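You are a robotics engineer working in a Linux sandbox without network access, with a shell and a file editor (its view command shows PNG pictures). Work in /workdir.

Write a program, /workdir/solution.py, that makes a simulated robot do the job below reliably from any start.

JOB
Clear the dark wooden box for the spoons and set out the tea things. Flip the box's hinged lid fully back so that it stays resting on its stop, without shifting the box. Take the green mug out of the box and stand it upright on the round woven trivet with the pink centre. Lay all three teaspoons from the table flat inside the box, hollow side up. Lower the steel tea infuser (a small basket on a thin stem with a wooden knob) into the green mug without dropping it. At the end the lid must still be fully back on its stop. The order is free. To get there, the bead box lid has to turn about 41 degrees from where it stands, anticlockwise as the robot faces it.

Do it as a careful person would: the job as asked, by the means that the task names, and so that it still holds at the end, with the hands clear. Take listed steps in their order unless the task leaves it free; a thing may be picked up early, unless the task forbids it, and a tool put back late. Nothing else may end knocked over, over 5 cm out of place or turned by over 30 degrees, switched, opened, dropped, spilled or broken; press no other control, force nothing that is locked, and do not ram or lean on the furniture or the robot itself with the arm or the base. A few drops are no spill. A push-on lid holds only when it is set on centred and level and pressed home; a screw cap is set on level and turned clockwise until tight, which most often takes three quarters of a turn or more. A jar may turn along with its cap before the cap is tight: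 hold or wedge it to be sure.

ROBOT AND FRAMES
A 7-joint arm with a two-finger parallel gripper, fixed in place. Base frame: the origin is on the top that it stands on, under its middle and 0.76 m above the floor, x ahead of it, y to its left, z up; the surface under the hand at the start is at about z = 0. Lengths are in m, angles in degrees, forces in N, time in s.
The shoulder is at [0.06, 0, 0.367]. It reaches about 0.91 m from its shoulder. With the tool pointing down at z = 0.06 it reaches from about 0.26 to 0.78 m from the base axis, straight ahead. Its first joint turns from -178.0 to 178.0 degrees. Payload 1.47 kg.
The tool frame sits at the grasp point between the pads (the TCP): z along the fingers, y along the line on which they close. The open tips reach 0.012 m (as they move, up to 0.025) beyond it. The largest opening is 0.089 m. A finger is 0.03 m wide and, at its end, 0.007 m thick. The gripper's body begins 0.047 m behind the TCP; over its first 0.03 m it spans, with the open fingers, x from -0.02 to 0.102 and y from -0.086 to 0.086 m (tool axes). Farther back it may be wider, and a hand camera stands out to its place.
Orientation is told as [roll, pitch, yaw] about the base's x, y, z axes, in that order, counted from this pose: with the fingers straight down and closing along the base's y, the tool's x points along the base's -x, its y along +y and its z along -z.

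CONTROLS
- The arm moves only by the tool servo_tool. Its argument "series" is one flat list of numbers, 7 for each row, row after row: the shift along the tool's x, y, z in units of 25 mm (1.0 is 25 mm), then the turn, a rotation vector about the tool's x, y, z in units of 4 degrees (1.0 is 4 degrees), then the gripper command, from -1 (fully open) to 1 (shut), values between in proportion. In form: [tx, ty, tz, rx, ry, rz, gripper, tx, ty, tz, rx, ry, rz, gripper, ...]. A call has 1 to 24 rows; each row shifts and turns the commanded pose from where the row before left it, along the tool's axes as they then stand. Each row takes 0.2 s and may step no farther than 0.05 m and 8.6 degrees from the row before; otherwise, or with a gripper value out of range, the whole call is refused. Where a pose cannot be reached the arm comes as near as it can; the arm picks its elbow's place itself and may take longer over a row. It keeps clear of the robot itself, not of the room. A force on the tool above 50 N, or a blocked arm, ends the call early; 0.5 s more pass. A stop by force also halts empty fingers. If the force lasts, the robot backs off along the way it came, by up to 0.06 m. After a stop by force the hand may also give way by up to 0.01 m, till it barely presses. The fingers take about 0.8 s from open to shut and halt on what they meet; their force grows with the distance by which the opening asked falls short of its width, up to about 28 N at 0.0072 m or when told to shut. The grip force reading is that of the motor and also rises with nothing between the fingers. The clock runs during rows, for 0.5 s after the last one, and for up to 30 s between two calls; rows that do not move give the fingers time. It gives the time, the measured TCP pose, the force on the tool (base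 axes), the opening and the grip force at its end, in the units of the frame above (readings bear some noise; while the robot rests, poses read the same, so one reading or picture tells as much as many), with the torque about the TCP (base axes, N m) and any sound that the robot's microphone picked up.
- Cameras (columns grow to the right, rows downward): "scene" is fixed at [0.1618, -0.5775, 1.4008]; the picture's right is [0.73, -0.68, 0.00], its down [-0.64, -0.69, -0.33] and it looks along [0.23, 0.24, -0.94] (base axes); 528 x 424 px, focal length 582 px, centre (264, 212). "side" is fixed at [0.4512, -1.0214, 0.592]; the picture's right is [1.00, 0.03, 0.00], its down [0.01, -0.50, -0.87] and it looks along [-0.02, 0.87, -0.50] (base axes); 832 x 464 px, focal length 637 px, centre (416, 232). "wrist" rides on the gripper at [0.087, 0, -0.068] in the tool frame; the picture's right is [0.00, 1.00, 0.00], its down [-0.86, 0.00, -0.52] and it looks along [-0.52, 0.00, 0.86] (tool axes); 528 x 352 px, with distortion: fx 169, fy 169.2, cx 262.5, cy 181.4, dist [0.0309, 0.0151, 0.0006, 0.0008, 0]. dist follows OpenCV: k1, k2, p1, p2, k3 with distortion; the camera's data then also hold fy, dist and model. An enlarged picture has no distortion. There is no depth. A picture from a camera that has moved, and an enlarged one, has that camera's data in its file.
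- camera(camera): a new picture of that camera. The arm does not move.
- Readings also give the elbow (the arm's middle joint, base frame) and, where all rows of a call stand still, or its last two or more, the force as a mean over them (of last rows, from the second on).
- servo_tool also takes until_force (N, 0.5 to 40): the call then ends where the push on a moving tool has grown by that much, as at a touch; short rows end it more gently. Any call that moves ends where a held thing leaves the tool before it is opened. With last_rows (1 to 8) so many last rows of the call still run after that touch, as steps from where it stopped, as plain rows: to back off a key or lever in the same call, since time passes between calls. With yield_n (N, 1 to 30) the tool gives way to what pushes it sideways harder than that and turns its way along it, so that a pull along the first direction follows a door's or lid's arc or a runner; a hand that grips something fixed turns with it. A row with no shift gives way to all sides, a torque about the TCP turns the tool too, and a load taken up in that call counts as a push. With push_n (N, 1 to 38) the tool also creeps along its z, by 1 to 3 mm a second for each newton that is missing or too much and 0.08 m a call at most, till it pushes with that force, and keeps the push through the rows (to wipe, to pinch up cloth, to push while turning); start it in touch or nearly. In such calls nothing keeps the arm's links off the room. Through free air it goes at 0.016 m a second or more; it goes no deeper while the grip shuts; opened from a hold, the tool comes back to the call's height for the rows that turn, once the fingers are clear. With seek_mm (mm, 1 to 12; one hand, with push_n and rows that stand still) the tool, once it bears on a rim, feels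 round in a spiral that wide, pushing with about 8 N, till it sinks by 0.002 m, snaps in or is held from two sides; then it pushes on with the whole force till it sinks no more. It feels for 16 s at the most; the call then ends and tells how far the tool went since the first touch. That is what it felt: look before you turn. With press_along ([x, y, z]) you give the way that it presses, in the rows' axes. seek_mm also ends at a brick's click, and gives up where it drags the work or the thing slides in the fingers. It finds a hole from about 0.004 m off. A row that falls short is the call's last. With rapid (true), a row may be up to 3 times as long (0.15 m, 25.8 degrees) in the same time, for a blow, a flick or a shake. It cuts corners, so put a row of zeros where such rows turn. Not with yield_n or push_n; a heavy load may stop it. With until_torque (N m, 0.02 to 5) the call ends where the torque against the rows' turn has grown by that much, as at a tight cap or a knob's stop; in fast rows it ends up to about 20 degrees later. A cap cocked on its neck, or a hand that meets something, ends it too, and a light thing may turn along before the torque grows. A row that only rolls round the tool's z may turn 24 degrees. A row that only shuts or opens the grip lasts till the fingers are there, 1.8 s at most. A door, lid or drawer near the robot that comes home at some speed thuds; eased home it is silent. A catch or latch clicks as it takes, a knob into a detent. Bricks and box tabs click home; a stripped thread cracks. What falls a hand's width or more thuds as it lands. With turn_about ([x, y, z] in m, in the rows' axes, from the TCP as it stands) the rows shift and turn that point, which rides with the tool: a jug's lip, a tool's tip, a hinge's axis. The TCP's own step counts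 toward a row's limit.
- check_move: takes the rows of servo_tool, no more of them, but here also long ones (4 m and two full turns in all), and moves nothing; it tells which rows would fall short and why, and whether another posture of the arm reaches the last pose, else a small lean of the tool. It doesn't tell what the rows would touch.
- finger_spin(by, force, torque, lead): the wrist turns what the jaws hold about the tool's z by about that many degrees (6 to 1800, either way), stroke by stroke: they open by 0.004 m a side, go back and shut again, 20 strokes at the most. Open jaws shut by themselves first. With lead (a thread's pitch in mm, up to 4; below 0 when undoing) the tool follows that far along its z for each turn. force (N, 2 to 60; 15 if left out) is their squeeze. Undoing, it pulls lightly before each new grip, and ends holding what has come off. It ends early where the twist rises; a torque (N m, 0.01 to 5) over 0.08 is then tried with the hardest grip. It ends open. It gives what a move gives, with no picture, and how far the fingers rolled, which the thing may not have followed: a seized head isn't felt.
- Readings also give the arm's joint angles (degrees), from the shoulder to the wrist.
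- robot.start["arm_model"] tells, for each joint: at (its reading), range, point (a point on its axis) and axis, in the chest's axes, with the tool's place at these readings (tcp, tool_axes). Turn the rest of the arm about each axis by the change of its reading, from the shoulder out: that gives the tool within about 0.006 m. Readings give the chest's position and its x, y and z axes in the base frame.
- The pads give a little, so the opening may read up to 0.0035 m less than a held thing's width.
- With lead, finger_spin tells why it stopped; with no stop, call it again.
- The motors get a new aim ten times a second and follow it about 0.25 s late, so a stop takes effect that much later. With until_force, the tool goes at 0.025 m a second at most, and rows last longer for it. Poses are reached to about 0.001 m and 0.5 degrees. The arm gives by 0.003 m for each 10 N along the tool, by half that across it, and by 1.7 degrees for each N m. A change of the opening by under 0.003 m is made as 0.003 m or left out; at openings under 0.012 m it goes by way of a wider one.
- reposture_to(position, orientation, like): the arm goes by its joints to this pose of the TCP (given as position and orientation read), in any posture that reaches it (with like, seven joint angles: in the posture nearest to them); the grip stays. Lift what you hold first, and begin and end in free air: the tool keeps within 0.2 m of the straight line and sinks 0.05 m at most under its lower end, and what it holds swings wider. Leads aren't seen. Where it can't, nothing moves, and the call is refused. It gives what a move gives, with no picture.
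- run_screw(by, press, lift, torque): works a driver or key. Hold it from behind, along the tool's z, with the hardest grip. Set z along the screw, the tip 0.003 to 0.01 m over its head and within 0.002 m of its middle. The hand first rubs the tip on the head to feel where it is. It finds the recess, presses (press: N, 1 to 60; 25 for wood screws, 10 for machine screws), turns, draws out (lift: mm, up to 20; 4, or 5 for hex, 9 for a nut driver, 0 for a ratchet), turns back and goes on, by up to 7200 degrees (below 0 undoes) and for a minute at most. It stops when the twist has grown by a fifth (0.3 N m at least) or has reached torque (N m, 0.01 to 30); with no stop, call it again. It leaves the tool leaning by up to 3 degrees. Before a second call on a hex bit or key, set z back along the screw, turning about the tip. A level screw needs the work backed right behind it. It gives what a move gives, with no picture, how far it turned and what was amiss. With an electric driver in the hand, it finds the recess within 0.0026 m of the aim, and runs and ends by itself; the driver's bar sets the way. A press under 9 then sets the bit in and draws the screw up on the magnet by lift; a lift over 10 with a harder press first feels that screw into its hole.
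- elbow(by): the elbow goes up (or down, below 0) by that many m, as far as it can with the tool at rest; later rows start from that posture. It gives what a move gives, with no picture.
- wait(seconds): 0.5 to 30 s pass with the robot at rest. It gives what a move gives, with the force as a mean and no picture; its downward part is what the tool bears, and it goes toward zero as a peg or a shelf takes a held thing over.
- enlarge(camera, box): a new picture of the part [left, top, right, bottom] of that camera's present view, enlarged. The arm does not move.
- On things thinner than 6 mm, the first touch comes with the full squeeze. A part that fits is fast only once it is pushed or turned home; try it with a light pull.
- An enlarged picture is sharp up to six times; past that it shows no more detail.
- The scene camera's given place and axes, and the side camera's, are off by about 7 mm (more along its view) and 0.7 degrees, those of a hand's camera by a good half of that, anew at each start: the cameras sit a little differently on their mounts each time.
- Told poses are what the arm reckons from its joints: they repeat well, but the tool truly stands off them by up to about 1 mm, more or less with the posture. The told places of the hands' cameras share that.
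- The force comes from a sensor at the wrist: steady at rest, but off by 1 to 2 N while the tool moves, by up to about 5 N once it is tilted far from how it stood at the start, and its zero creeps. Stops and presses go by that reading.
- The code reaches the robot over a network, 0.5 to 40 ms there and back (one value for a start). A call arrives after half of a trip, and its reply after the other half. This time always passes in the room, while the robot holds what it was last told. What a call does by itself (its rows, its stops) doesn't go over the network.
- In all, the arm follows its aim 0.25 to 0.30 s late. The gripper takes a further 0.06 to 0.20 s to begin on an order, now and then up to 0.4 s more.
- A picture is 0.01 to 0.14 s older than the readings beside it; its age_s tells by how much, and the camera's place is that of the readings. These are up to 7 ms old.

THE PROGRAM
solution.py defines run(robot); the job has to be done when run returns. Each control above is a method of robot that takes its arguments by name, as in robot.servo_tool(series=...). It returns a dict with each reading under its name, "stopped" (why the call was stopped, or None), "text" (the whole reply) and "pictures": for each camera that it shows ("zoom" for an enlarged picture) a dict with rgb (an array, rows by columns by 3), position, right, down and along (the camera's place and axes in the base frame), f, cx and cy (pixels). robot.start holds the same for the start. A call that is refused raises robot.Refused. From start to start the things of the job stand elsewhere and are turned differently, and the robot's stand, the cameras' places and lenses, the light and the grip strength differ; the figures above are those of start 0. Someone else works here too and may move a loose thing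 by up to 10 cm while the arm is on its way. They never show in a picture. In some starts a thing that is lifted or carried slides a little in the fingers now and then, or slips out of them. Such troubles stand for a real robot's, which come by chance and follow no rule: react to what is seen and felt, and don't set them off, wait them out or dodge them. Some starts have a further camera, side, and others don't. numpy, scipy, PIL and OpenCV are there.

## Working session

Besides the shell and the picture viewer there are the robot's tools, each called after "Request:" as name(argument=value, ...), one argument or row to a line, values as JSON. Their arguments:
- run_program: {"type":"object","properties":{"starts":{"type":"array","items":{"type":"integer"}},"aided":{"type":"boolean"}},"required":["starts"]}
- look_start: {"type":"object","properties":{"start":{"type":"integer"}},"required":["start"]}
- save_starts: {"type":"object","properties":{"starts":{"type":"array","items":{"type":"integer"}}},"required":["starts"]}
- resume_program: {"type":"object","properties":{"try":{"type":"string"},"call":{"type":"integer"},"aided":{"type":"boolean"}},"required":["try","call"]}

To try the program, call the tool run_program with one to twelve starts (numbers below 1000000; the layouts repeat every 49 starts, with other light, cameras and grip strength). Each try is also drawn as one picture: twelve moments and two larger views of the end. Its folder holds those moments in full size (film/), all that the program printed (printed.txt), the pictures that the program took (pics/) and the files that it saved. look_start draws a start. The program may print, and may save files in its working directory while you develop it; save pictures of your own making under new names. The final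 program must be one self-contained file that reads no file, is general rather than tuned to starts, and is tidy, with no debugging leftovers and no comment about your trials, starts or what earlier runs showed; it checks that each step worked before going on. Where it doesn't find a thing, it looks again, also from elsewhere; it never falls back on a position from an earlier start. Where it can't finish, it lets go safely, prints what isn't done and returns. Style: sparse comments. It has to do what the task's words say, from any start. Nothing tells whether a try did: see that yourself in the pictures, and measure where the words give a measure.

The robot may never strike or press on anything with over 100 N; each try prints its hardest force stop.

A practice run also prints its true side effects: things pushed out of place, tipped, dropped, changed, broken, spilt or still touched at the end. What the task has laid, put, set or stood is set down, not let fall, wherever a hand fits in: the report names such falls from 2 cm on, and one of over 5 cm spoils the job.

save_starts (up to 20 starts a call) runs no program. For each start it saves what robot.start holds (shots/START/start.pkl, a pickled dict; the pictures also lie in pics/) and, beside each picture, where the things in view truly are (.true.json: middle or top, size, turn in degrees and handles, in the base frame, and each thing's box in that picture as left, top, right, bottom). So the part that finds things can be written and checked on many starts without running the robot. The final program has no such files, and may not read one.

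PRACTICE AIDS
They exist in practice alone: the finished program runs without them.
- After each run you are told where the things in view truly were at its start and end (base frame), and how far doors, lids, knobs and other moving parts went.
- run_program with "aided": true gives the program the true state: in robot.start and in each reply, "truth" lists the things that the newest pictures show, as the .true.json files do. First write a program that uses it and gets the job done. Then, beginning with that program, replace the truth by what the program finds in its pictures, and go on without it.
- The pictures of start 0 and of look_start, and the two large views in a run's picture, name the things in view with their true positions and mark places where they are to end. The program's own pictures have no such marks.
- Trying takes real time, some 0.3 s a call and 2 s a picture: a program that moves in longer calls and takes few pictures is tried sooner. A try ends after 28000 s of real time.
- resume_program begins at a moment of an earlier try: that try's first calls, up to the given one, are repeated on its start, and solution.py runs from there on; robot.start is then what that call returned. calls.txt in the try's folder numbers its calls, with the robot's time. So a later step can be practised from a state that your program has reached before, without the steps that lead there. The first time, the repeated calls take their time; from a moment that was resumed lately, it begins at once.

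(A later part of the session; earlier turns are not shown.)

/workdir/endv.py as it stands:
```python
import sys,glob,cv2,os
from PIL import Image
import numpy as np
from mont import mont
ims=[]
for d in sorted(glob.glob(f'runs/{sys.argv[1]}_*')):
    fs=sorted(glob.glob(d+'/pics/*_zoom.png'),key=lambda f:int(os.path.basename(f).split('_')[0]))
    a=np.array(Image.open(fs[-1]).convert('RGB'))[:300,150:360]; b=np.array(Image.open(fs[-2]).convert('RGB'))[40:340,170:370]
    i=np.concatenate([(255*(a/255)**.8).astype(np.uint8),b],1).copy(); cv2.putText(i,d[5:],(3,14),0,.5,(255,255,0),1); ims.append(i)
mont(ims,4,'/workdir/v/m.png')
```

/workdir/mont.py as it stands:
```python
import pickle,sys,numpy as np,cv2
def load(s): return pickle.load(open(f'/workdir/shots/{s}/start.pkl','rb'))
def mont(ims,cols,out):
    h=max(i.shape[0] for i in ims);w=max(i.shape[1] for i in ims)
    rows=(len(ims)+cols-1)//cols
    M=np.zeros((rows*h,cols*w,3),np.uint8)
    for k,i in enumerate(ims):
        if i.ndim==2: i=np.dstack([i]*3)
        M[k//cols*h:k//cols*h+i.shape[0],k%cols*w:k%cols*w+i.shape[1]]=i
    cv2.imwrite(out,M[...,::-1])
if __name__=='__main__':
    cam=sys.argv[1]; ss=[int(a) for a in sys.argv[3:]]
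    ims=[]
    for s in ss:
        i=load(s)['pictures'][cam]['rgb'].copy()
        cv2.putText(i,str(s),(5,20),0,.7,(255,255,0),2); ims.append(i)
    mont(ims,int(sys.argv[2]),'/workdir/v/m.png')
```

View /workdir/v/m.png

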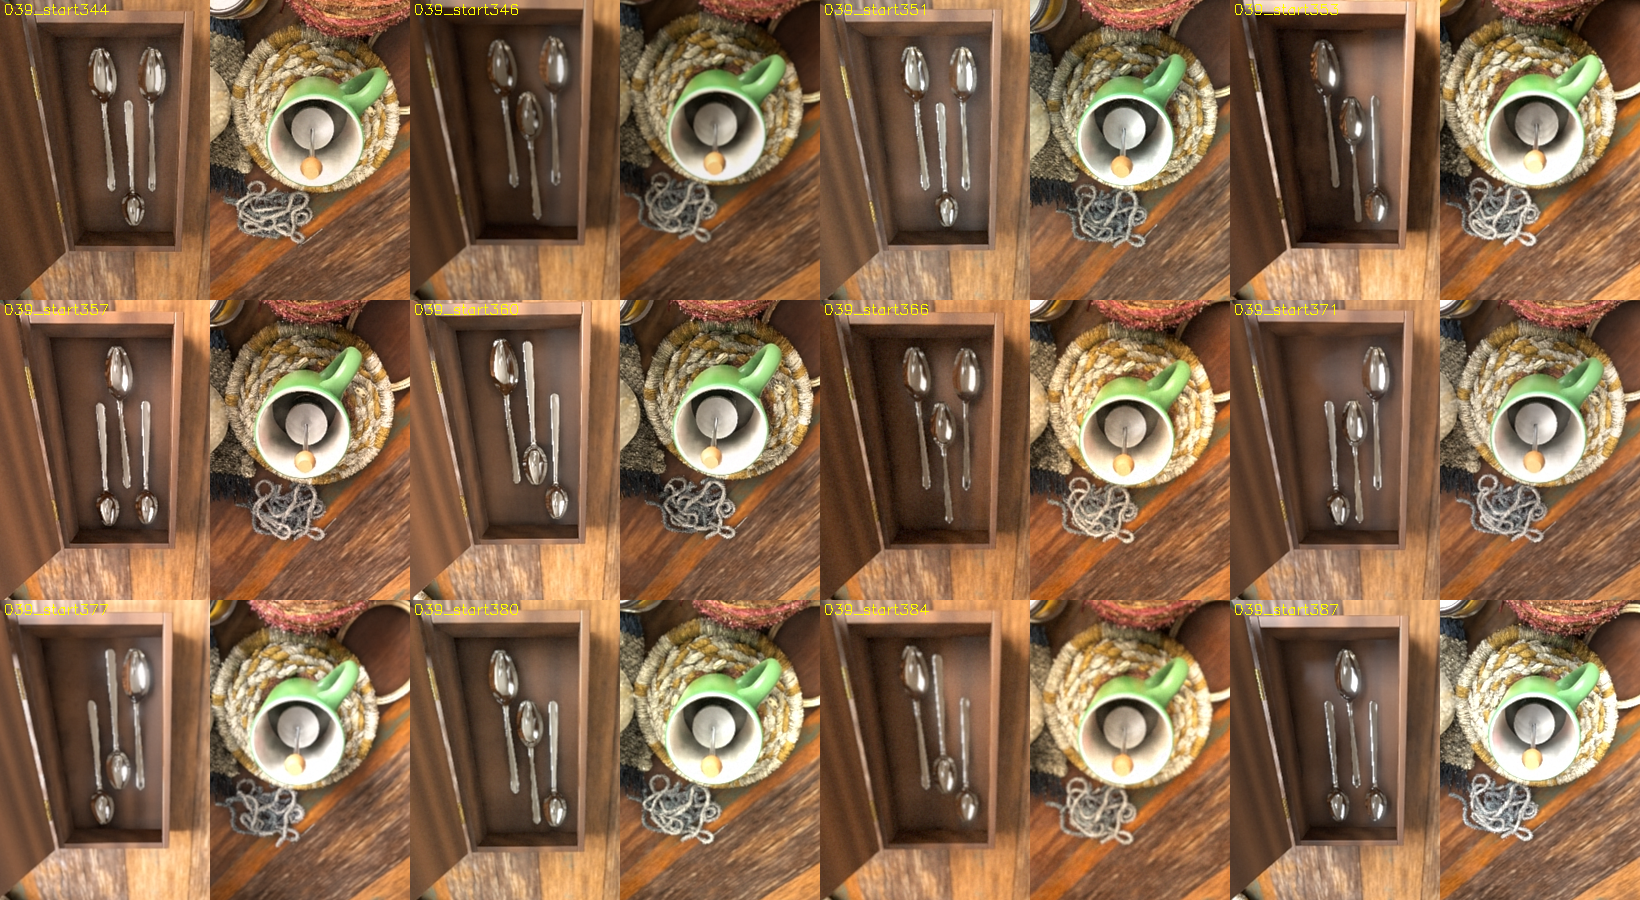

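View /workdir/v/m2.png

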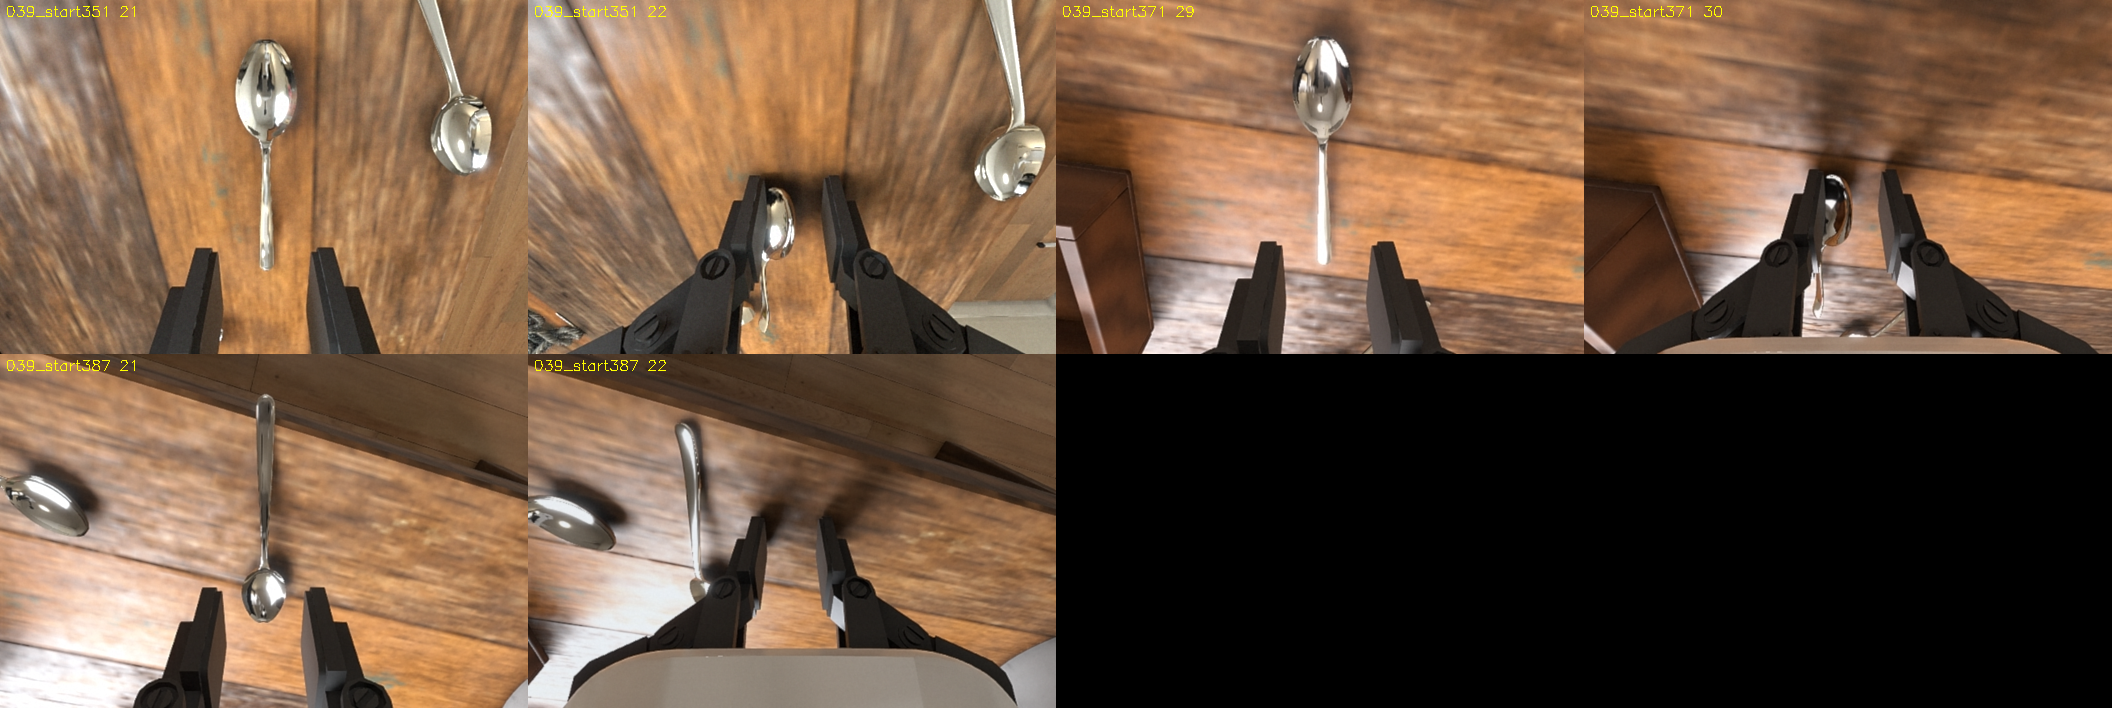

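Request:
run_program(
  starts=[394,396,399,401,403,404,405,407,408,410,411,414],
)

```text
start 394: the program ran to its end; ended at 284 s after 190 calls; force stops 0; side effects: none; picture: runs/040_start394/film.png
truly, at the start (base frame, m): bead box lid middle [0.7, 0.105, 0.124], turned to 58.6 degrees (shut 0.0, open 100.0); mug middle [0.698, 0.075, 0.054], turned 0.0 degrees; round weaving middle [0.437, 0.336, 0.021], turned 0.0 degrees; teaspoon middle [0.3, -0.035, 0.007], turned 167.0 degrees; bead box top [0.7, 0.07, 0.006], turned 0.0 degrees; teaspoon middle [0.503, -0.073, 0.007], turned -17.0 degrees; teaspoon middle [0.428, 0.183, 0.007], turned -172.0 degrees; filled tea infuser middle [0.793, 0.309, 0.07], turned 91.0 degrees
truly, at the end (base frame, m): bead box lid middle [0.7, 0.159, 0.132], turned to 100.0 degrees (shut 0.0, open 100.0); mug middle [0.453, 0.343, 0.07], turned 0.0 degrees; round weaving middle [0.438, 0.337, 0.019], turned 0.0 degrees; teaspoon middle [0.679, 0.037, 0.013], turned -180.0 degrees; bead box top [0.7, 0.07, 0.006], turned 0.0 degrees; teaspoon middle [0.722, 0.061, 0.013], turned -1.0 degrees; teaspoon middle [0.679, 0.087, 0.013], turned -180.0 degrees; filled tea infuser middle [0.432, 0.343, 0.099], turned 50.0 degrees; bead box middle [0.7, 0.07, 0.028], turned 0.0 degrees; count key middle [0.81, 0.189, 0.02], slid to -0.0 (shut 0.0, open 0.003); row counter middle [0.81, 0.205, 0.01], turned 0.0 degrees; red clear key middle [0.825, 0.223, 0.02], slid to -0.0 (shut 0.0, open 0.003); ten-centimetre embroidery hoop middle [0.545, 0.312, 0.005], turned 159.0 degrees; ten-centimetre embroidery hoop outer ring middle [0.547, 0.316, 0.005], turned 159.0 degrees; smallest embroidery hoop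 middle [0.648, 0.344, 0.014], turned 100.0 degrees; smallest embroidery hoop outer ring middle [0.652, 0.345, 0.014], turned 100.0 degrees
truly, parts that move: bead box lid turns from 0 (shut) to 100 (open) degrees: 58.6 at the start, 58.6 to 100 on the way, 100 at the end; tea bag tag turns from -35 (shut) to 35 (open) degrees: 1.2 at the start, -0.5 to 1.2 on the way, -0.1 at the end; smallest embroidery hoop screw turns from 0 (shut) to 360 (open) degrees: 0 at the start, 0 to 0 on the way, 0 at the end; ten-centimetre embroidery hoop screw turns from 0 (shut) to 360 (open) degrees: 0 at the start, 0 to 0 on the way, 0 at the end; count key slides from 0 (shut) to 3 (open) mm: -0 at the start, -0 to -0 on the way, -0 at the end; red clear key slides from 0 (shut) to 3 (open) mm: -0 at the start, -0 to -0 on the way, -0 at the end
All done.

start 396: the program ran to its end; ended at 288 s after 192 calls; force stops 0; side effects: none; picture: runs/040_start396/film.png
truly, at the start (base frame, m): bead box lid middle [0.7, 0.105, 0.124], turned to 58.6 degrees (shut 0.0, open 100.0); mug middle [0.698, 0.075, 0.054], turned 0.0 degrees; round weaving middle [0.437, 0.336, 0.021], turned 0.0 degrees; teaspoon middle [0.584, -0.053, 0.007], turned -163.0 degrees; teaspoon middle [0.348, 0.06, 0.007], turned -64.0 degrees; teaspoon middle [0.469, 0.193, 0.007], turned -12.0 degrees; filled tea infuser middle [0.719, 0.432, 0.07], turned 92.0 degrees; tea bag tag middle [0.302, 0.418, 0.063], turned to 1.2 degrees (shut -35.0, open 35.0); cream mug middle [0.332, 0.444, 0.061], turned 0.0 degrees; long speckled yarn middle [0.311, 0.286, 0.006]; short speckled yarn middle [0.323, 0.284, 0.005]; thick speckled yarn middle [0.304, 0.26, 0.007]; charcoal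 yarn middle [0.309, 0.277, 0.004]; slate yarn middle [0.309, 0.271, 0.003]; blue-grey yarn middle [0.284, 0.286, 0.005]; fringed mug rug middle [0.354, 0.431, 0.005], turned 41.0 degrees
truly, at the end (base frame, m): bead box lid middle [0.7, 0.159, 0.132], turned to 100.0 degrees (shut 0.0, open 100.0); mug middle [0.457, 0.344, 0.07], turned 0.0 degrees; round weaving middle [0.437, 0.337, 0.019], turned 0.0 degrees; teaspoon middle [0.678, 0.036, 0.013], turned 180.0 degrees; bead box top [0.7, 0.07, 0.006], turned 0.0 degrees; teaspoon middle [0.682, 0.061, 0.013], turned -1.0 degrees; teaspoon middle [0.722, 0.087, 0.013], turned -1.0 degrees; filled tea infuser middle [0.437, 0.345, 0.099], turned 41.0 degrees; bead box middle [0.7, 0.07, 0.028], turned 0.0 degrees; count key middle [0.81, 0.189, 0.02], slid to -0.0 (shut 0.0, open 0.003); row counter middle [0.81, 0.205, 0.01], turned 0.0 degrees; ten-centimetre embroidery hoop middle [0.545, 0.312, 0.005], turned 159.0 degrees; ten-centimetre embroidery hoop outer ring middle [0.546, 0.316, 0.005], turned 159.0 degrees; smallest embroidery hoop middle [0.648, 0.344, 0.014], turned 100.0 degrees; smallest embroidery hoop outer ring middle [0.652, 0.345, 0.014], turned 100.0 degrees; plain bamboo ring middle [0.646, 0.346, 0.005], turned 0.0 degrees
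truly, parts that move: bead box lid turns from 0 (shut) to 100 (open) degrees: 58.6 at the start, 58.6 to 100 on the way, 100 at the end; tea bag tag turns from -35 (shut) to 35 (open) degrees: 1.2 at the start, 0.8 to 1.2 on the way, 0.8 at the end; smallest embroidery hoop screw turns from 0 (shut) to 360 (open) degrees: 0 at the start, 0 to 0 on the way, 0 at the end; ten-centimetre embroidery hoop screw turns from 0 (shut) to 360 (open) degrees: 0 at the start, 0 to 0 on the way, 0 at the end; count key slides from 0 (shut) to 3 (open) mm: -0 at the start, -0 to -0 on the way, -0 at the end; red clear key slides from 0 (shut) to 3 (open) mm: -0 at the start, -0 to -0 on the way, -0 at the end
All done.

start 399: the program ran to its end; ended at 284 s after 192 calls; force stops 0; side effects: none; picture: runs/040_start399/film.png
truly, at the start (base frame, m): bead box lid middle [0.7, 0.105, 0.124], turned to 58.6 degrees (shut 0.0, open 100.0); mug middle [0.698, 0.075, 0.054], turned 0.0 degrees; round weaving middle [0.437, 0.336, 0.021], turned 0.0 degrees; teaspoon middle [0.468, 0.005, 0.007], turned 175.0 degrees; teaspoon middle [0.372, -0.061, 0.007], turned -2.0 degrees; teaspoon middle [0.298, 0.08, 0.007], turned -89.0 degrees; filled tea infuser middle [0.772, 0.339, 0.07], turned -57.0 degrees
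truly, at the end (base frame, m): bead box lid middle [0.7, 0.159, 0.132], turned to 100.0 degrees (shut 0.0, open 100.0); mug middle [0.455, 0.34, 0.07], turned 0.0 degrees; round weaving middle [0.437, 0.337, 0.019], turned 0.0 degrees; teaspoon middle [0.679, 0.036, 0.013], turned 179.0 degrees; bead box top [0.7, 0.07, 0.006], turned 0.0 degrees; teaspoon middle [0.722, 0.087, 0.013], turned 0.0 degrees; teaspoon middle [0.724, 0.062, 0.013], turned 179.0 degrees; filled tea infuser middle [0.435, 0.341, 0.1], turned -101.0 degrees; bead box middle [0.7, 0.07, 0.028], turned 0.0 degrees; count key middle [0.81, 0.189, 0.02], slid to -0.0 (shut 0.0, open 0.003); row counter middle [0.81, 0.205, 0.01], turned 0.0 degrees; ten-centimetre embroidery hoop middle [0.545, 0.311, 0.005], turned 159.0 degrees; ten-centimetre embroidery hoop outer ring middle [0.546, 0.316, 0.005], turned 159.0 degrees; smallest embroidery hoop middle [0.648, 0.344, 0.014], turned 100.0 degrees; smallest embroidery hoop outer ring middle [0.652, 0.345, 0.014], turned 100.0 degrees; plain bamboo ring middle [0.646, 0.346, 0.005], turned 0.0 degrees
truly, parts that move: bead box lid turns from 0 (shut) to 100 (open) degrees: 58.6 at the start, 58.6 to 100 on the way, 100 at the end; tea bag tag turns from -35 (shut) to 35 (open) degrees: 1.2 at the start, 0.9 to 1.2 on the way, 0.9 at the end; smallest embroidery hoop screw turns from 0 (shut) to 360 (open) degrees: 0 at the start, 0 to 0 on the way, 0 at the end; ten-centimetre embroidery hoop screw turns from 0 (shut) to 360 (open) degrees: 0 at the start, 0 to 0 on the way, 0 at the end; count key slides from 0 (shut) to 3 (open) mm: -0 at the start, -0 to -0 on the way, -0 at the end; red clear key slides from 0 (shut) to 3 (open) mm: -0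 at the start, -0 to -0 on the way, -0 at the end
All done.

start 401: the program ran to its end; ended at 320 s after 212 calls; force stops 0; side effects: none; picture: runs/040_start401/film.png
truly, at the start (base frame, m): bead box lid middle [0.7, 0.105, 0.124], turned to 58.6 degrees (shut 0.0, open 100.0); mug middle [0.698, 0.075, 0.054], turned 0.0 degrees; round weaving middle [0.437, 0.336, 0.021], turned 0.0 degrees; teaspoon middle [0.608, -0.112, 0.007], turned 173.0 degrees; bead box top [0.7, 0.07, 0.006], turned 0.0 degrees; teaspoon middle [0.296, -0.078, 0.007], turned -171.0 degrees; teaspoon middle [0.439, -0.019, 0.007], turned -179.0 degrees; filled tea infuser middle [0.74, 0.219, 0.07], turned -119.0 degrees; thick speckled yarn middle [0.304, 0.26, 0.007]
truly, at the end (base frame, m): bead box lid middle [0.7, 0.159, 0.132], turned to 100.0 degrees (shut 0.0, open 100.0); mug middle [0.455, 0.343, 0.07], turned 1.0 degrees; round weaving middle [0.437, 0.337, 0.019], turned 0.0 degrees; teaspoon middle [0.723, 0.062, 0.013], turned 180.0 degrees; bead box top [0.7, 0.07, 0.006], turned 0.0 degrees; teaspoon middle [0.68, 0.037, 0.013], turned 180.0 degrees; teaspoon middle [0.68, 0.088, 0.013], turned 180.0 degrees; filled tea infuser middle [0.436, 0.344, 0.099], turned -94.0 degrees; bead box middle [0.7, 0.07, 0.028], turned 0.0 degrees; count key middle [0.81, 0.189, 0.02], slid to -0.0 (shut 0.0, open 0.003); row counter middle [0.81, 0.205, 0.01], turned 0.0 degrees; ten-centimetre embroidery hoop middle [0.545, 0.312, 0.005], turned 159.0 degrees; ten-centimetre embroidery hoop outer ring middle [0.546, 0.316, 0.005], turned 159.0 degrees; smallest embroidery hoop middle [0.648, 0.344, 0.014], turned 100.0 degrees; smallest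 embroidery hoop outer ring middle [0.652, 0.345, 0.014], turned 100.0 degrees; plain bamboo ring middle [0.646, 0.346, 0.005], turned 0.0 degrees
truly, parts that move: bead box lid turns from 0 (shut) to 100 (open) degrees: 58.6 at the start, 58.6 to 100 on the way, 100 at the end; tea bag tag turns from -35 (shut) to 35 (open) degrees: 1.2 at the start, 0.1 to 1.2 on the way, 0.1 at the end; count key slides from 0 (shut) to 3 (open) mm: -0 at the start, -0 to -0 on the way, -0 at the end; smallest embroidery hoop screw turns from 0 (shut) to 360 (open) degrees: 0 at the start, 0 to 0 on the way, 0 at the end; ten-centimetre embroidery hoop screw turns from 0 (shut) to 360 (open) degrees: 0 at the start, 0 to 0 on the way, 0 at the end; red clear key slides from 0 (shut) to 3 (open) mm: -0 at the start, -0 to -0 on the way, -0 at the end
All done.

start 403: the program ran to its end; ended at 302 s after 192 calls; force stops 0; side effects: none; picture: runs/040_start403/film.png
truly, at the start (base frame, m): bead box lid middle [0.7, 0.105, 0.124], turned to 58.6 degrees (shut 0.0, open 100.0); mug middle [0.698, 0.075, 0.054], turned 0.0 degrees; round weaving middle [0.437, 0.336, 0.021], turned 0.0 degrees; teaspoon middle [0.551, -0.091, 0.007], turned -179.0 degrees; bead box top [0.7, 0.07, 0.006], turned 0.0 degrees; teaspoon middle [0.262, -0.074, 0.007], turned -163.0 degrees; teaspoon middle [0.314, 0.154, 0.007], turned 143.0 degrees; filled tea infuser middle [0.561, 0.208, 0.07], turned 78.0 degrees; tea bag tag middle [0.302, 0.418, 0.063], turned to 1.2 degrees (shut -35.0, open 35.0); cream mug middle [0.332, 0.444, 0.061], turned 0.0 degrees; amber jar candle middle [0.471, 0.484, 0.044], turned -11.0 degrees; fringed mug rug middle [0.354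, 0.431, 0.005], turned 41.0 degrees; coral yarn ball middle [0.558, 0.422, 0.056], turned 0.0 degrees; long speckled yarn middle [0.311, 0.286, 0.006]; short speckled yarn middle [0.323, 0.284, 0.005]; charcoal yarn middle [0.309, 0.277, 0.004]
truly, at the end (base frame, m): bead box lid middle [0.7, 0.159, 0.132], turned to 100.0 degrees (shut 0.0, open 100.0); mug middle [0.457, 0.343, 0.07], turned 0.0 degrees; round weaving middle [0.438, 0.337, 0.019], turned -1.0 degrees; teaspoon middle [0.678, 0.037, 0.013], turned 180.0 degrees; bead box top [0.7, 0.07, 0.006], turned 0.0 degrees; teaspoon middle [0.724, 0.062, 0.013], turned 179.0 degrees; teaspoon middle [0.679, 0.088, 0.013], turned -180.0 degrees; filled tea infuser middle [0.437, 0.345, 0.099], turned 98.0 degrees; bead box middle [0.7, 0.07, 0.028], turned 0.0 degrees; row counter middle [0.81, 0.205, 0.01], turned 0.0 degrees; ten-centimetre embroidery hoop middle [0.545, 0.312, 0.005], turned 159.0 degrees; ten-centimetre embroidery hoop outer ring middle [0.546, 0.316, 0.005], turned 159.0 degrees; smallest embroidery hoop middle [0.648, 0.344, 0.014], turned 100.0 degrees; smallest embroidery hoop outer ring middle [0.652, 0.345, 0.014], turned 100.0 degrees; plain bamboo ring middle [0.646, 0.346, 0.005], turned 0.0 degrees; smallest embroidery hoop screw middle [0.695, 0.359, 0.014], turned to 0.0 degrees (shut 0.0, open 360.0)
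truly, parts that move: bead box lid turns from 0 (shut) to 100 (open) degrees: 58.6 at the start, 58.6 to 100 on the way, 100 at the end; tea bag tag turns from -35 (shut) to 35 (open) degrees: 1.2 at the start, 0.2 to 1.4 on the way, 0.2 at the end; count key slides from 0 (shut) to 3 (open) mm: -0 at the start, -0 to -0 on the way, -0 at the end; smallest embroidery hoop screw turns from 0 (shut) to 360 (open) degrees: 0 at the start, 0 to 0 on the way, 0 at the end; ten-centimetre embroidery hoop screw turns from 0 (shut) to 360 (open) degrees: 0 at the start, 0 to 0 on the way, 0 at the end; red clear key slides from 0 (shut) to 3 (open) mm: -0 at the start, -0 to -0 on the way, -0 at the end
All done.

start 404: the program ran to its end; ended at 325 s after 215 calls; force stops 0; side effects: none; picture: runs/040_start404/film.png
truly, at the start (base frame, m): bead box lid middle [0.7, 0.105, 0.124], turned to 58.6 degrees (shut 0.0, open 100.0); mug middle [0.698, 0.075, 0.054], turned 0.0 degrees; round weaving middle [0.437, 0.336, 0.021], turned 0.0 degrees; teaspoon middle [0.265, 0.002, 0.007], turned 51.0 degrees; bead box top [0.7, 0.07, 0.006], turned 0.0 degrees; teaspoon middle [0.526, -0.073, 0.007], turned -118.0 degrees; teaspoon middle [0.437, 0.089, 0.007], turned -44.0 degrees; filled tea infuser middle [0.677, 0.225, 0.07], turned 145.0 degrees; thick speckled yarn middle [0.304, 0.26, 0.007]; slate yarn middle [0.309, 0.271, 0.003]; short speckled yarn middle [0.323, 0.284, 0.005]; charcoal yarn middle [0.309, 0.277, 0.004]; long speckled yarn middle [0.311, 0.286, 0.006]; blue-grey yarn middle [0.284, 0.286, 0.005]; tea bag tag middle [0.302, 0.418, 0.063], turned to 1.2 degrees (shut -35.0, open 35.0); cream mug middle [0.332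, 0.444, 0.061], turned 0.0 degrees
truly, at the end (base frame, m): bead box lid middle [0.7, 0.159, 0.132], turned to 100.0 degrees (shut 0.0, open 100.0); mug middle [0.456, 0.342, 0.07], turned 1.0 degrees; round weaving middle [0.438, 0.337, 0.019], turned -1.0 degrees; teaspoon middle [0.722, 0.037, 0.013], turned 0.0 degrees; bead box top [0.7, 0.07, 0.006], turned 0.0 degrees; teaspoon middle [0.678, 0.088, 0.013], turned 180.0 degrees; teaspoon middle [0.678, 0.062, 0.013], turned -1.0 degrees; filled tea infuser middle [0.436, 0.343, 0.099], turned 167.0 degrees; bead box middle [0.7, 0.07, 0.028], turned 0.0 degrees; count key middle [0.81, 0.189, 0.02], slid to -0.0 (shut 0.0, open 0.003); row counter middle [0.81, 0.205, 0.01], turned 0.0 degrees; red clear key middle [0.825, 0.223, 0.02], slid to -0.0 (shut 0.0, open 0.003); ten-centimetre embroidery hoop middle [0.545, 0.312, 0.005], turned 159.0 degrees; ten-centimetre embroidery hoop outer ring middle [0.547, 0.316, 0.005], turned 159.0 degrees; smallest embroidery hoop middle [0.648, 0.344, 0.014], turned 100.0 degrees; smallest embroidery hoop outer ring middle [0.652, 0.345, 0.014], turned 100.0 degrees
truly, parts that move: bead box lid turns from 0 (shut) to 100 (open) degrees: 58.6 at the start, 58.6 to 100 on the way, 100 at the end; tea bag tag turns from -35 (shut) to 35 (open) degrees: 1.2 at the start, 0 to 1.2 on the way, 0 at the end; count key slides from 0 (shut) to 3 (open) mm: -0 at the start, -0 to -0 on the way, -0 at the end; smallest embroidery hoop screw turns from 0 (shut) to 360 (open) degrees: 0 at the start, 0 to 0 on the way, 0 at the end; ten-centimetre embroidery hoop screw turns from 0 (shut) to 360 (open) degrees: 0 at the start, 0 to 0 on the way, 0 at the end; red clear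 key slides from 0 (shut) to 3 (open) mm: -0 at the start, -0 to -0 on the way, -0 at the end
All done.

start 405: the program ran to its end; ended at 288 s after 192 calls; force stops 0; side effects: something was spilt; picture: runs/040_start405/film.png
truly, at the start (base frame, m): bead box lid middle [0.7, 0.105, 0.124], turned to 58.6 degrees (shut 0.0, open 100.0); mug middle [0.698, 0.075, 0.054], turned 0.0 degrees; round weaving middle [0.437, 0.336, 0.021], turned 0.0 degrees; teaspoon middle [0.505, -0.071, 0.007], turned 138.0 degrees; bead box top [0.7, 0.07, 0.006], turned 0.0 degrees; teaspoon middle [0.395, -0.087, 0.007], turned 99.0 degrees; teaspoon middle [0.441, 0.172, 0.007], turned 176.0 degrees; filled tea infuser middle [0.792, 0.293, 0.07], turned -169.0 degrees
truly, at the end (base frame, m): bead box lid middle [0.7, 0.159, 0.132], turned to 100.0 degrees (shut 0.0, open 100.0); mug middle [0.457, 0.344, 0.07], turned 1.0 degrees; round weaving middle [0.438, 0.337, 0.019], turned -1.0 degrees; teaspoon middle [0.679, 0.036, 0.013], turned -180.0 degrees; bead box top [0.7, 0.07, 0.006], turned 0.0 degrees; teaspoon middle [0.68, 0.087, 0.013], turned -180.0 degrees; teaspoon middle [0.723, 0.061, 0.013], turned -180.0 degrees; filled tea infuser middle [0.436, 0.347, 0.099], turned 152.0 degrees; bead box middle [0.7, 0.07, 0.028], turned 0.0 degrees; count key middle [0.81, 0.189, 0.02], slid to -0.0 (shut 0.0, open 0.003); row counter middle [0.81, 0.205, 0.01], turned 0.0 degrees; red clear key middle [0.825, 0.223, 0.02], slid to -0.0 (shut 0.0, open 0.003); ten-centimetre embroidery hoop middle [0.545, 0.312, 0.005], turned 159.0 degrees; ten-centimetre embroidery hoop outer ring middle [0.547, 0.316, 0.005], turned 159.0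 degrees; smallest embroidery hoop middle [0.648, 0.344, 0.014], turned 100.0 degrees; smallest embroidery hoop outer ring middle [0.652, 0.345, 0.014], turned 100.0 degrees
truly, parts that move: bead box lid turns from 0 (shut) to 100 (open) degrees: 58.6 at the start, 58.6 to 100 on the way, 100 at the end; tea bag tag turns from -35 (shut) to 35 (open) degrees: 1.2 at the start, 0.5 to 1.2 on the way, 0.5 at the end; count key slides from 0 (shut) to 3 (open) mm: -0 at the start, -0 to -0 on the way, -0 at the end; smallest embroidery hoop screw turns from 0 (shut) to 360 (open) degrees: 0 at the start, 0 to 0 on the way, 0 at the end; ten-centimetre embroidery hoop screw turns from 0 (shut) to 360 (open) degrees: 0 at the start, 0 to 0 on the way, 0 at the end; red clear key slides from 0 (shut) to 3 (open) mm: -0 at the start, -0 to -0 on the way, -0 at the end
All done.

start 407: the program ran to its end; ended at 295 s after 193 calls; force stops 0; side effects: none; picture: runs/040_start407/film.png
truly, at the start (base frame, m): bead box lid middle [0.7, 0.105, 0.124], turned to 58.6 degrees (shut 0.0, open 100.0); mug middle [0.698, 0.075, 0.054], turned 0.0 degrees; round weaving middle [0.437, 0.336, 0.021], turned 0.0 degrees; teaspoon middle [0.262, -0.019, 0.007], turned 77.0 degrees; bead box top [0.7, 0.07, 0.006], turned 0.0 degrees; teaspoon middle [0.458, -0.085, 0.007], turned -115.0 degrees; teaspoon middle [0.335, 0.139, 0.007], turned 121.0 degrees; filled tea infuser middle [0.784, 0.35, 0.07], turned -54.0 degrees; bead box middle [0.7, 0.07, 0.028], turned 0.0 degrees
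truly, at the end (base frame, m): bead box lid middle [0.7, 0.159, 0.132], turned to 100.0 degrees (shut 0.0, open 100.0); mug middle [0.456, 0.343, 0.07], turned 0.0 degrees; round weaving middle [0.437, 0.337, 0.019], turned 0.0 degrees; teaspoon middle [0.721, 0.036, 0.013], turned -1.0 degrees; bead box top [0.7, 0.07, 0.006], turned 0.0 degrees; teaspoon middle [0.722, 0.062, 0.013], turned 180.0 degrees; teaspoon middle [0.678, 0.088, 0.013], turned 179.0 degrees; filled tea infuser middle [0.435, 0.343, 0.099], turned -98.0 degrees; bead box middle [0.7, 0.07, 0.028], turned 0.0 degrees; count key middle [0.81, 0.189, 0.02], slid to -0.0 (shut 0.0, open 0.003); row counter middle [0.81, 0.205, 0.01], turned 0.0 degrees; red clear key middle [0.825, 0.223, 0.02], slid to -0.0 (shut 0.0, open 0.003); ten-centimetre embroidery hoop middle [0.545, 0.312, 0.005], turned 159.0 degrees; ten-centimetre embroidery hoop outer ring middle [0.546, 0.316, 0.005], turned 159.0 degrees; smallest embroidery hoop middle [0.648, 0.344, 0.014], turned 100.0 degrees; smallest embroidery hoop outer ring middle [0.652, 0.345, 0.014], turned 100.0 degrees
truly, parts that move: bead box lid turns from 0 (shut) to 100 (open) degrees: 58.6 at the start, 58.6 to 100 on the way, 100 at the end; tea bag tag turns from -35 (shut) to 35 (open) degrees: 1.2 at the start, -1.4 to 1.2 on the way, -0.2 at the end; smallest embroidery hoop screw turns from 0 (shut) to 360 (open) degrees: 0 at the start, 0 to 0 on the way, 0 at the end; ten-centimetre embroidery hoop screw turns from 0 (shut) to 360 (open) degrees: 0 at the start, 0 to 0 on the way, 0 at the end; count key slides from 0 (shut) to 3 (open) mm: -0 at the start, -0 to -0 on the way, -0 at the end; red clear key slides from 0 (shut) to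 3 (open) mm: -0 at the start, -0 to -0 on the way, -0 at the end
All done.

start 408: the program ran to its end; ended at 332 s after 218 calls; force stops 0; side effects: none; picture: runs/040_start408/film.png
truly, at the start (base frame, m): bead box lid middle [0.7, 0.105, 0.124], turned to 58.6 degrees (shut 0.0, open 100.0); mug middle [0.698, 0.075, 0.054], turned 0.0 degrees; round weaving middle [0.437, 0.336, 0.021], turned 0.0 degrees; teaspoon middle [0.467, -0.039, 0.007], turned 104.0 degrees; bead box top [0.7, 0.07, 0.006], turned 0.0 degrees; teaspoon middle [0.267, -0.063, 0.007], turned -32.0 degrees; teaspoon middle [0.48, 0.152, 0.007], turned 41.0 degrees; filled tea infuser middle [0.728, 0.449, 0.07], turned 24.0 degrees
truly, at the end (base frame, m): bead box lid middle [0.7, 0.159, 0.132], turned to 100.0 degrees (shut 0.0, open 100.0); mug middle [0.457, 0.341, 0.07], turned 0.0 degrees; round weaving middle [0.437, 0.336, 0.019], turned 0.0 degrees; teaspoon middle [0.677, 0.036, 0.013], turned -180.0 degrees; bead box top [0.7, 0.07, 0.006], turned 0.0 degrees; teaspoon middle [0.723, 0.086, 0.013], turned 1.0 degrees; teaspoon middle [0.68, 0.061, 0.013], turned 0.0 degrees; filled tea infuser middle [0.438, 0.341, 0.099], turned -28.0 degrees; bead box middle [0.7, 0.07, 0.028], turned 0.0 degrees; row counter middle [0.81, 0.205, 0.01], turned 0.0 degrees; ten-centimetre embroidery hoop middle [0.545, 0.312, 0.005], turned 159.0 degrees; ten-centimetre embroidery hoop outer ring middle [0.546, 0.316, 0.005], turned 159.0 degrees; smallest embroidery hoop middle [0.648, 0.344, 0.014], turned 100.0 degrees; smallest embroidery hoop outer ring middle [0.652, 0.345, 0.014], turned 100.0 degrees; plain bamboo ring middle [0.646,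 0.346, 0.005], turned 0.0 degrees; smallest embroidery hoop screw middle [0.695, 0.359, 0.014], turned to 0.0 degrees (shut 0.0, open 360.0)
truly, parts that move: bead box lid turns from 0 (shut) to 100 (open) degrees: 58.6 at the start, 58.6 to 100 on the way, 100 at the end; tea bag tag turns from -35 (shut) to 35 (open) degrees: 1.2 at the start, 0.3 to 1.2 on the way, 0.3 at the end; count key slides from 0 (shut) to 3 (open) mm: -0 at the start, -0 to -0 on the way, -0 at the end; smallest embroidery hoop screw turns from 0 (shut) to 360 (open) degrees: 0 at the start, 0 to 0 on the way, 0 at the end; ten-centimetre embroidery hoop screw turns from 0 (shut) to 360 (open) degrees: 0 at the start, 0 to 0 on the way, 0 at the end; red clear key slides from 0 (shut) to 3 (open) mm: -0 at the start, -0 to -0 on the way, -0 at the end
lay spoon 1 in the box: the spoon does not lie between the fingers
All done.

start 410: the program ran to its end; ended at 287 s after 191 calls; force stops 0; side effects: none; picture: runs/040_start410/film.png
truly, at the start (base frame, m): bead box lid middle [0.7, 0.105, 0.124], turned to 58.6 degrees (shut 0.0, open 100.0); mug middle [0.698, 0.075, 0.054], turned 0.0 degrees; round weaving middle [0.437, 0.336, 0.021], turned 0.0 degrees; teaspoon middle [0.607, -0.095, 0.007], turned 163.0 degrees; bead box top [0.7, 0.07, 0.006], turned 0.0 degrees; teaspoon middle [0.266, -0.083, 0.007], turned 83.0 degrees; teaspoon middle [0.498, 0.147, 0.007], turned -30.0 degrees; filled tea infuser middle [0.679, 0.45, 0.07], turned 94.0 degrees
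truly, at the end (base frame, m): bead box lid middle [0.7, 0.159, 0.132], turned to 100.0 degrees (shut 0.0, open 100.0); mug middle [0.459, 0.344, 0.071], turned 0.0 degrees; round weaving middle [0.437, 0.336, 0.02], turned 0.0 degrees; teaspoon middle [0.679, 0.038, 0.013], turned 180.0 degrees; bead box top [0.7, 0.07, 0.006], turned 0.0 degrees; teaspoon middle [0.678, 0.088, 0.013], turned -180.0 degrees; teaspoon middle [0.724, 0.062, 0.013], turned -1.0 degrees; filled tea infuser middle [0.441, 0.345, 0.1], turned 40.0 degrees; bead box middle [0.7, 0.07, 0.028], turned 0.0 degrees; count key middle [0.81, 0.189, 0.02], slid to -0.0 (shut 0.0, open 0.003); row counter middle [0.81, 0.205, 0.01], turned 0.0 degrees; red clear key middle [0.825, 0.223, 0.02], slid to -0.0 (shut 0.0, open 0.003); ten-centimetre embroidery hoop middle [0.545, 0.312, 0.005], turned 159.0 degrees; ten-centimetre embroidery hoop outer ring middle [0.546, 0.316, 0.005], turned 159.0 degrees; smallest embroidery hoop middle [0.648, 0.344, 0.014], turned 100.0 degrees; smallest embroidery hoop outer ring middle [0.652, 0.345, 0.014], turned 100.0 degrees
truly, parts that move: bead box lid turns from 0 (shut) to 100 (open) degrees: 58.6 at the start, 58.6 to 100 on the way, 100 at the end; tea bag tag turns from -35 (shut) to 35 (open) degrees: 1.2 at the start, -0.8 to 1.2 on the way, -0.6 at the end; count key slides from 0 (shut) to 3 (open) mm: -0 at the start, -0 to -0 on the way, -0 at the end; smallest embroidery hoop screw turns from 0 (shut) to 360 (open) degrees: 0 at the start, 0 to 0 on the way, 0 at the end; ten-centimetre embroidery hoop screw turns from 0 (shut) to 360 (open) degrees: 0 at the start, 0 to 0 on the way, 0 at the end; red clear key slides from 0 (shut) to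 3 (open) mm: -0 at the start, -0 to -0 on the way, -0 at the end
All done.

start 411: the program ran to its end; ended at 289 s after 191 calls; force stops 0; side effects: none; picture: runs/040_start411/film.png
truly, at the start (base frame, m): bead box lid middle [0.65, 0.105, 0.124], turned to 58.6 degrees (shut 0.0, open 100.0); mug middle [0.648, 0.075, 0.054], turned 0.0 degrees; round weaving middle [0.387, 0.336, 0.021], turned 0.0 degrees; teaspoon middle [0.385, -0.04, 0.007], turned -112.0 degrees; bead box top [0.65, 0.07, 0.006], turned 0.0 degrees; teaspoon middle [0.242, -0.09, 0.007], turned -38.0 degrees; teaspoon middle [0.361, 0.155, 0.007], turned 144.0 degrees; filled tea infuser middle [0.776, 0.305, 0.07], turned -160.0 degrees
truly, at the end (base frame, m): bead box lid middle [0.65, 0.159, 0.132], turned to 100.0 degrees (shut 0.0, open 100.0); mug middle [0.406, 0.341, 0.07], turned 0.0 degrees; round weaving middle [0.387, 0.336, 0.019], turned 0.0 degrees; teaspoon middle [0.628, 0.037, 0.013], turned 180.0 degrees; bead box top [0.65, 0.07, 0.006], turned 0.0 degrees; teaspoon middle [0.674, 0.086, 0.013], turned -1.0 degrees; teaspoon middle [0.673, 0.062, 0.013], turned 180.0 degrees; filled tea infuser middle [0.386, 0.342, 0.099], turned 164.0 degrees; bead box middle [0.65, 0.07, 0.028], turned 0.0 degrees; count key middle [0.76, 0.189, 0.02], slid to -0.0 (shut 0.0, open 0.003); row counter middle [0.76, 0.205, 0.01], turned 0.0 degrees; red clear key middle [0.775, 0.223, 0.02], slid to -0.0 (shut 0.0, open 0.003); ten-centimetre embroidery hoop middle [0.495, 0.312, 0.005], turned 159.0 degrees; ten-centimetre embroidery hoop outer ring middle [0.496, 0.316, 0.005], turned 159.0 degrees; smallest embroidery hoop middle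 [0.598, 0.344, 0.014], turned 100.0 degrees; smallest embroidery hoop outer ring middle [0.602, 0.345, 0.014], turned 100.0 degrees
truly, parts that move: bead box lid turns from 0 (shut) to 100 (open) degrees: 58.6 at the start, 58.6 to 100 on the way, 100 at the end; tea bag tag turns from -35 (shut) to 35 (open) degrees: 1.2 at the start, 0.1 to 1.2 on the way, 0.1 at the end; count key slides from 0 (shut) to 3 (open) mm: -0 at the start, -0 to -0 on the way, -0 at the end; red clear key slides from 0 (shut) to 3 (open) mm: -0 at the start, -0 to -0 on the way, -0 at the end; smallest embroidery hoop screw turns from 0 (shut) to 360 (open) degrees: 0 at the start, 0 to 0 on the way, 0 at the end; ten-centimetre embroidery hoop screw turns from 0 (shut) to 360 (open) degrees: 0 at the start, 0 to 0 on the way, 0 at the end
All done.

start 414: the program ran to its end; ended at 304 s after 193 calls; force stops 0; side effects: none; picture: runs/040_start414/film.png
truly, at the start (base frame, m): bead box lid middle [0.65, 0.105, 0.124], turned to 58.6 degrees (shut 0.0, open 100.0); mug middle [0.648, 0.075, 0.054], turned 0.0 degrees; round weaving middle [0.387, 0.336, 0.021], turned 0.0 degrees; teaspoon middle [0.473, -0.075, 0.007], turned -7.0 degrees; bead box top [0.65, 0.07, 0.006], turned 0.0 degrees; teaspoon middle [0.242, -0.104, 0.007], turned 27.0 degrees; teaspoon middle [0.441, 0.19, 0.007], turned 161.0 degrees; filled tea infuser middle [0.703, 0.369, 0.07], turned 93.0 degrees; cream mug middle [0.282, 0.444, 0.061], turned 0.0 degrees; tea bag tag middle [0.252, 0.418, 0.063], turned to 1.2 degrees (shut -35.0, open 35.0); coral yarn ball middle [0.508, 0.422, 0.056], turned 0.0 degrees; amber jar candle middle [0.421, 0.484, 0.044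], turned -11.0 degrees; fringed mug rug middle [0.304, 0.431, 0.005], turned 41.0 degrees; short speckled yarn middle [0.273, 0.284, 0.005]; long speckled yarn middle [0.261, 0.286, 0.006]; ten-centimetre embroidery hoop outer ring middle [0.496, 0.316, 0.005], turned 159.0 degrees
truly, at the end (base frame, m): bead box lid middle [0.65, 0.159, 0.132], turned to 100.0 degrees (shut 0.0, open 100.0); mug middle [0.408, 0.341, 0.07], turned 1.0 degrees; round weaving middle [0.388, 0.337, 0.019], turned -1.0 degrees; teaspoon middle [0.672, 0.088, 0.013], turned -1.0 degrees; bead box top [0.65, 0.07, 0.006], turned 0.0 degrees; teaspoon middle [0.629, 0.061, 0.013], turned -1.0 degrees; teaspoon middle [0.669, 0.037, 0.013], turned 0.0 degrees; filled tea infuser middle [0.388, 0.34, 0.099], turned 49.0 degrees; bead box middle [0.65, 0.07, 0.028], turned 0.0 degrees; row counter middle [0.76, 0.205, 0.01], turned 0.0 degrees; ten-centimetre embroidery hoop middle [0.495, 0.312, 0.005], turned 159.0 degrees; ten-centimetre embroidery hoop outer ring middle [0.497, 0.316, 0.005], turned 159.0 degrees; smallest embroidery hoop middle [0.598, 0.344, 0.014], turned 100.0 degrees; smallest embroidery hoop outer ring middle [0.602, 0.345, 0.014], turned 100.0 degrees; plain bamboo ring middle [0.596, 0.346, 0.005], turned 0.0 degrees; smallest embroidery hoop screw middle [0.645, 0.359, 0.014], turned to 0.0 degrees (shut 0.0, open 360.0)
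truly, parts that move: bead box lid turns from 0 (shut) to 100 (open) degrees: 58.6 at the start, 58.6 to 100 on the way, 100 at the end; tea bag tag turns from -35 (shut) to 35 (open) degrees: 1.2 at the start, 0.2 to 1.2 on the way, 0.2 at the end; count key slides from 0 (shut) to 3 (open) mm: -0 at the start, -0 to -0 on the way, -0 at the end; red clear key slides from 0 (shut) to 3 (open) mm: -0 at the start, -0 to -0 on the way, -0 at the end; smallest embroidery hoop screw turns from 0 (shut) to 360 (open) degrees: 0 at the start, 0 to 0 on the way, 0 at the end; ten-centimetre embroidery hoop screw turns from 0 (shut) to 360 (open) degrees: 0 at the start, 0 to 0 on the way, 0 at the end
All done.
```

```bash
cd /workdir && md5sum solution.py final_039.py && ls runs/040_start405 && cat runs/040_start405/printed.txt && python endv.py 040 && wc -l solution.py
```

```text
dd5c399187ffb22716d8234f88fa9953  solution.py
dd5c399187ffb22716d8234f88fa9953  final_039.py
calls.txt
film
film.png
pics
printed.txt
solution.py
All done.
1436 solution.py
```

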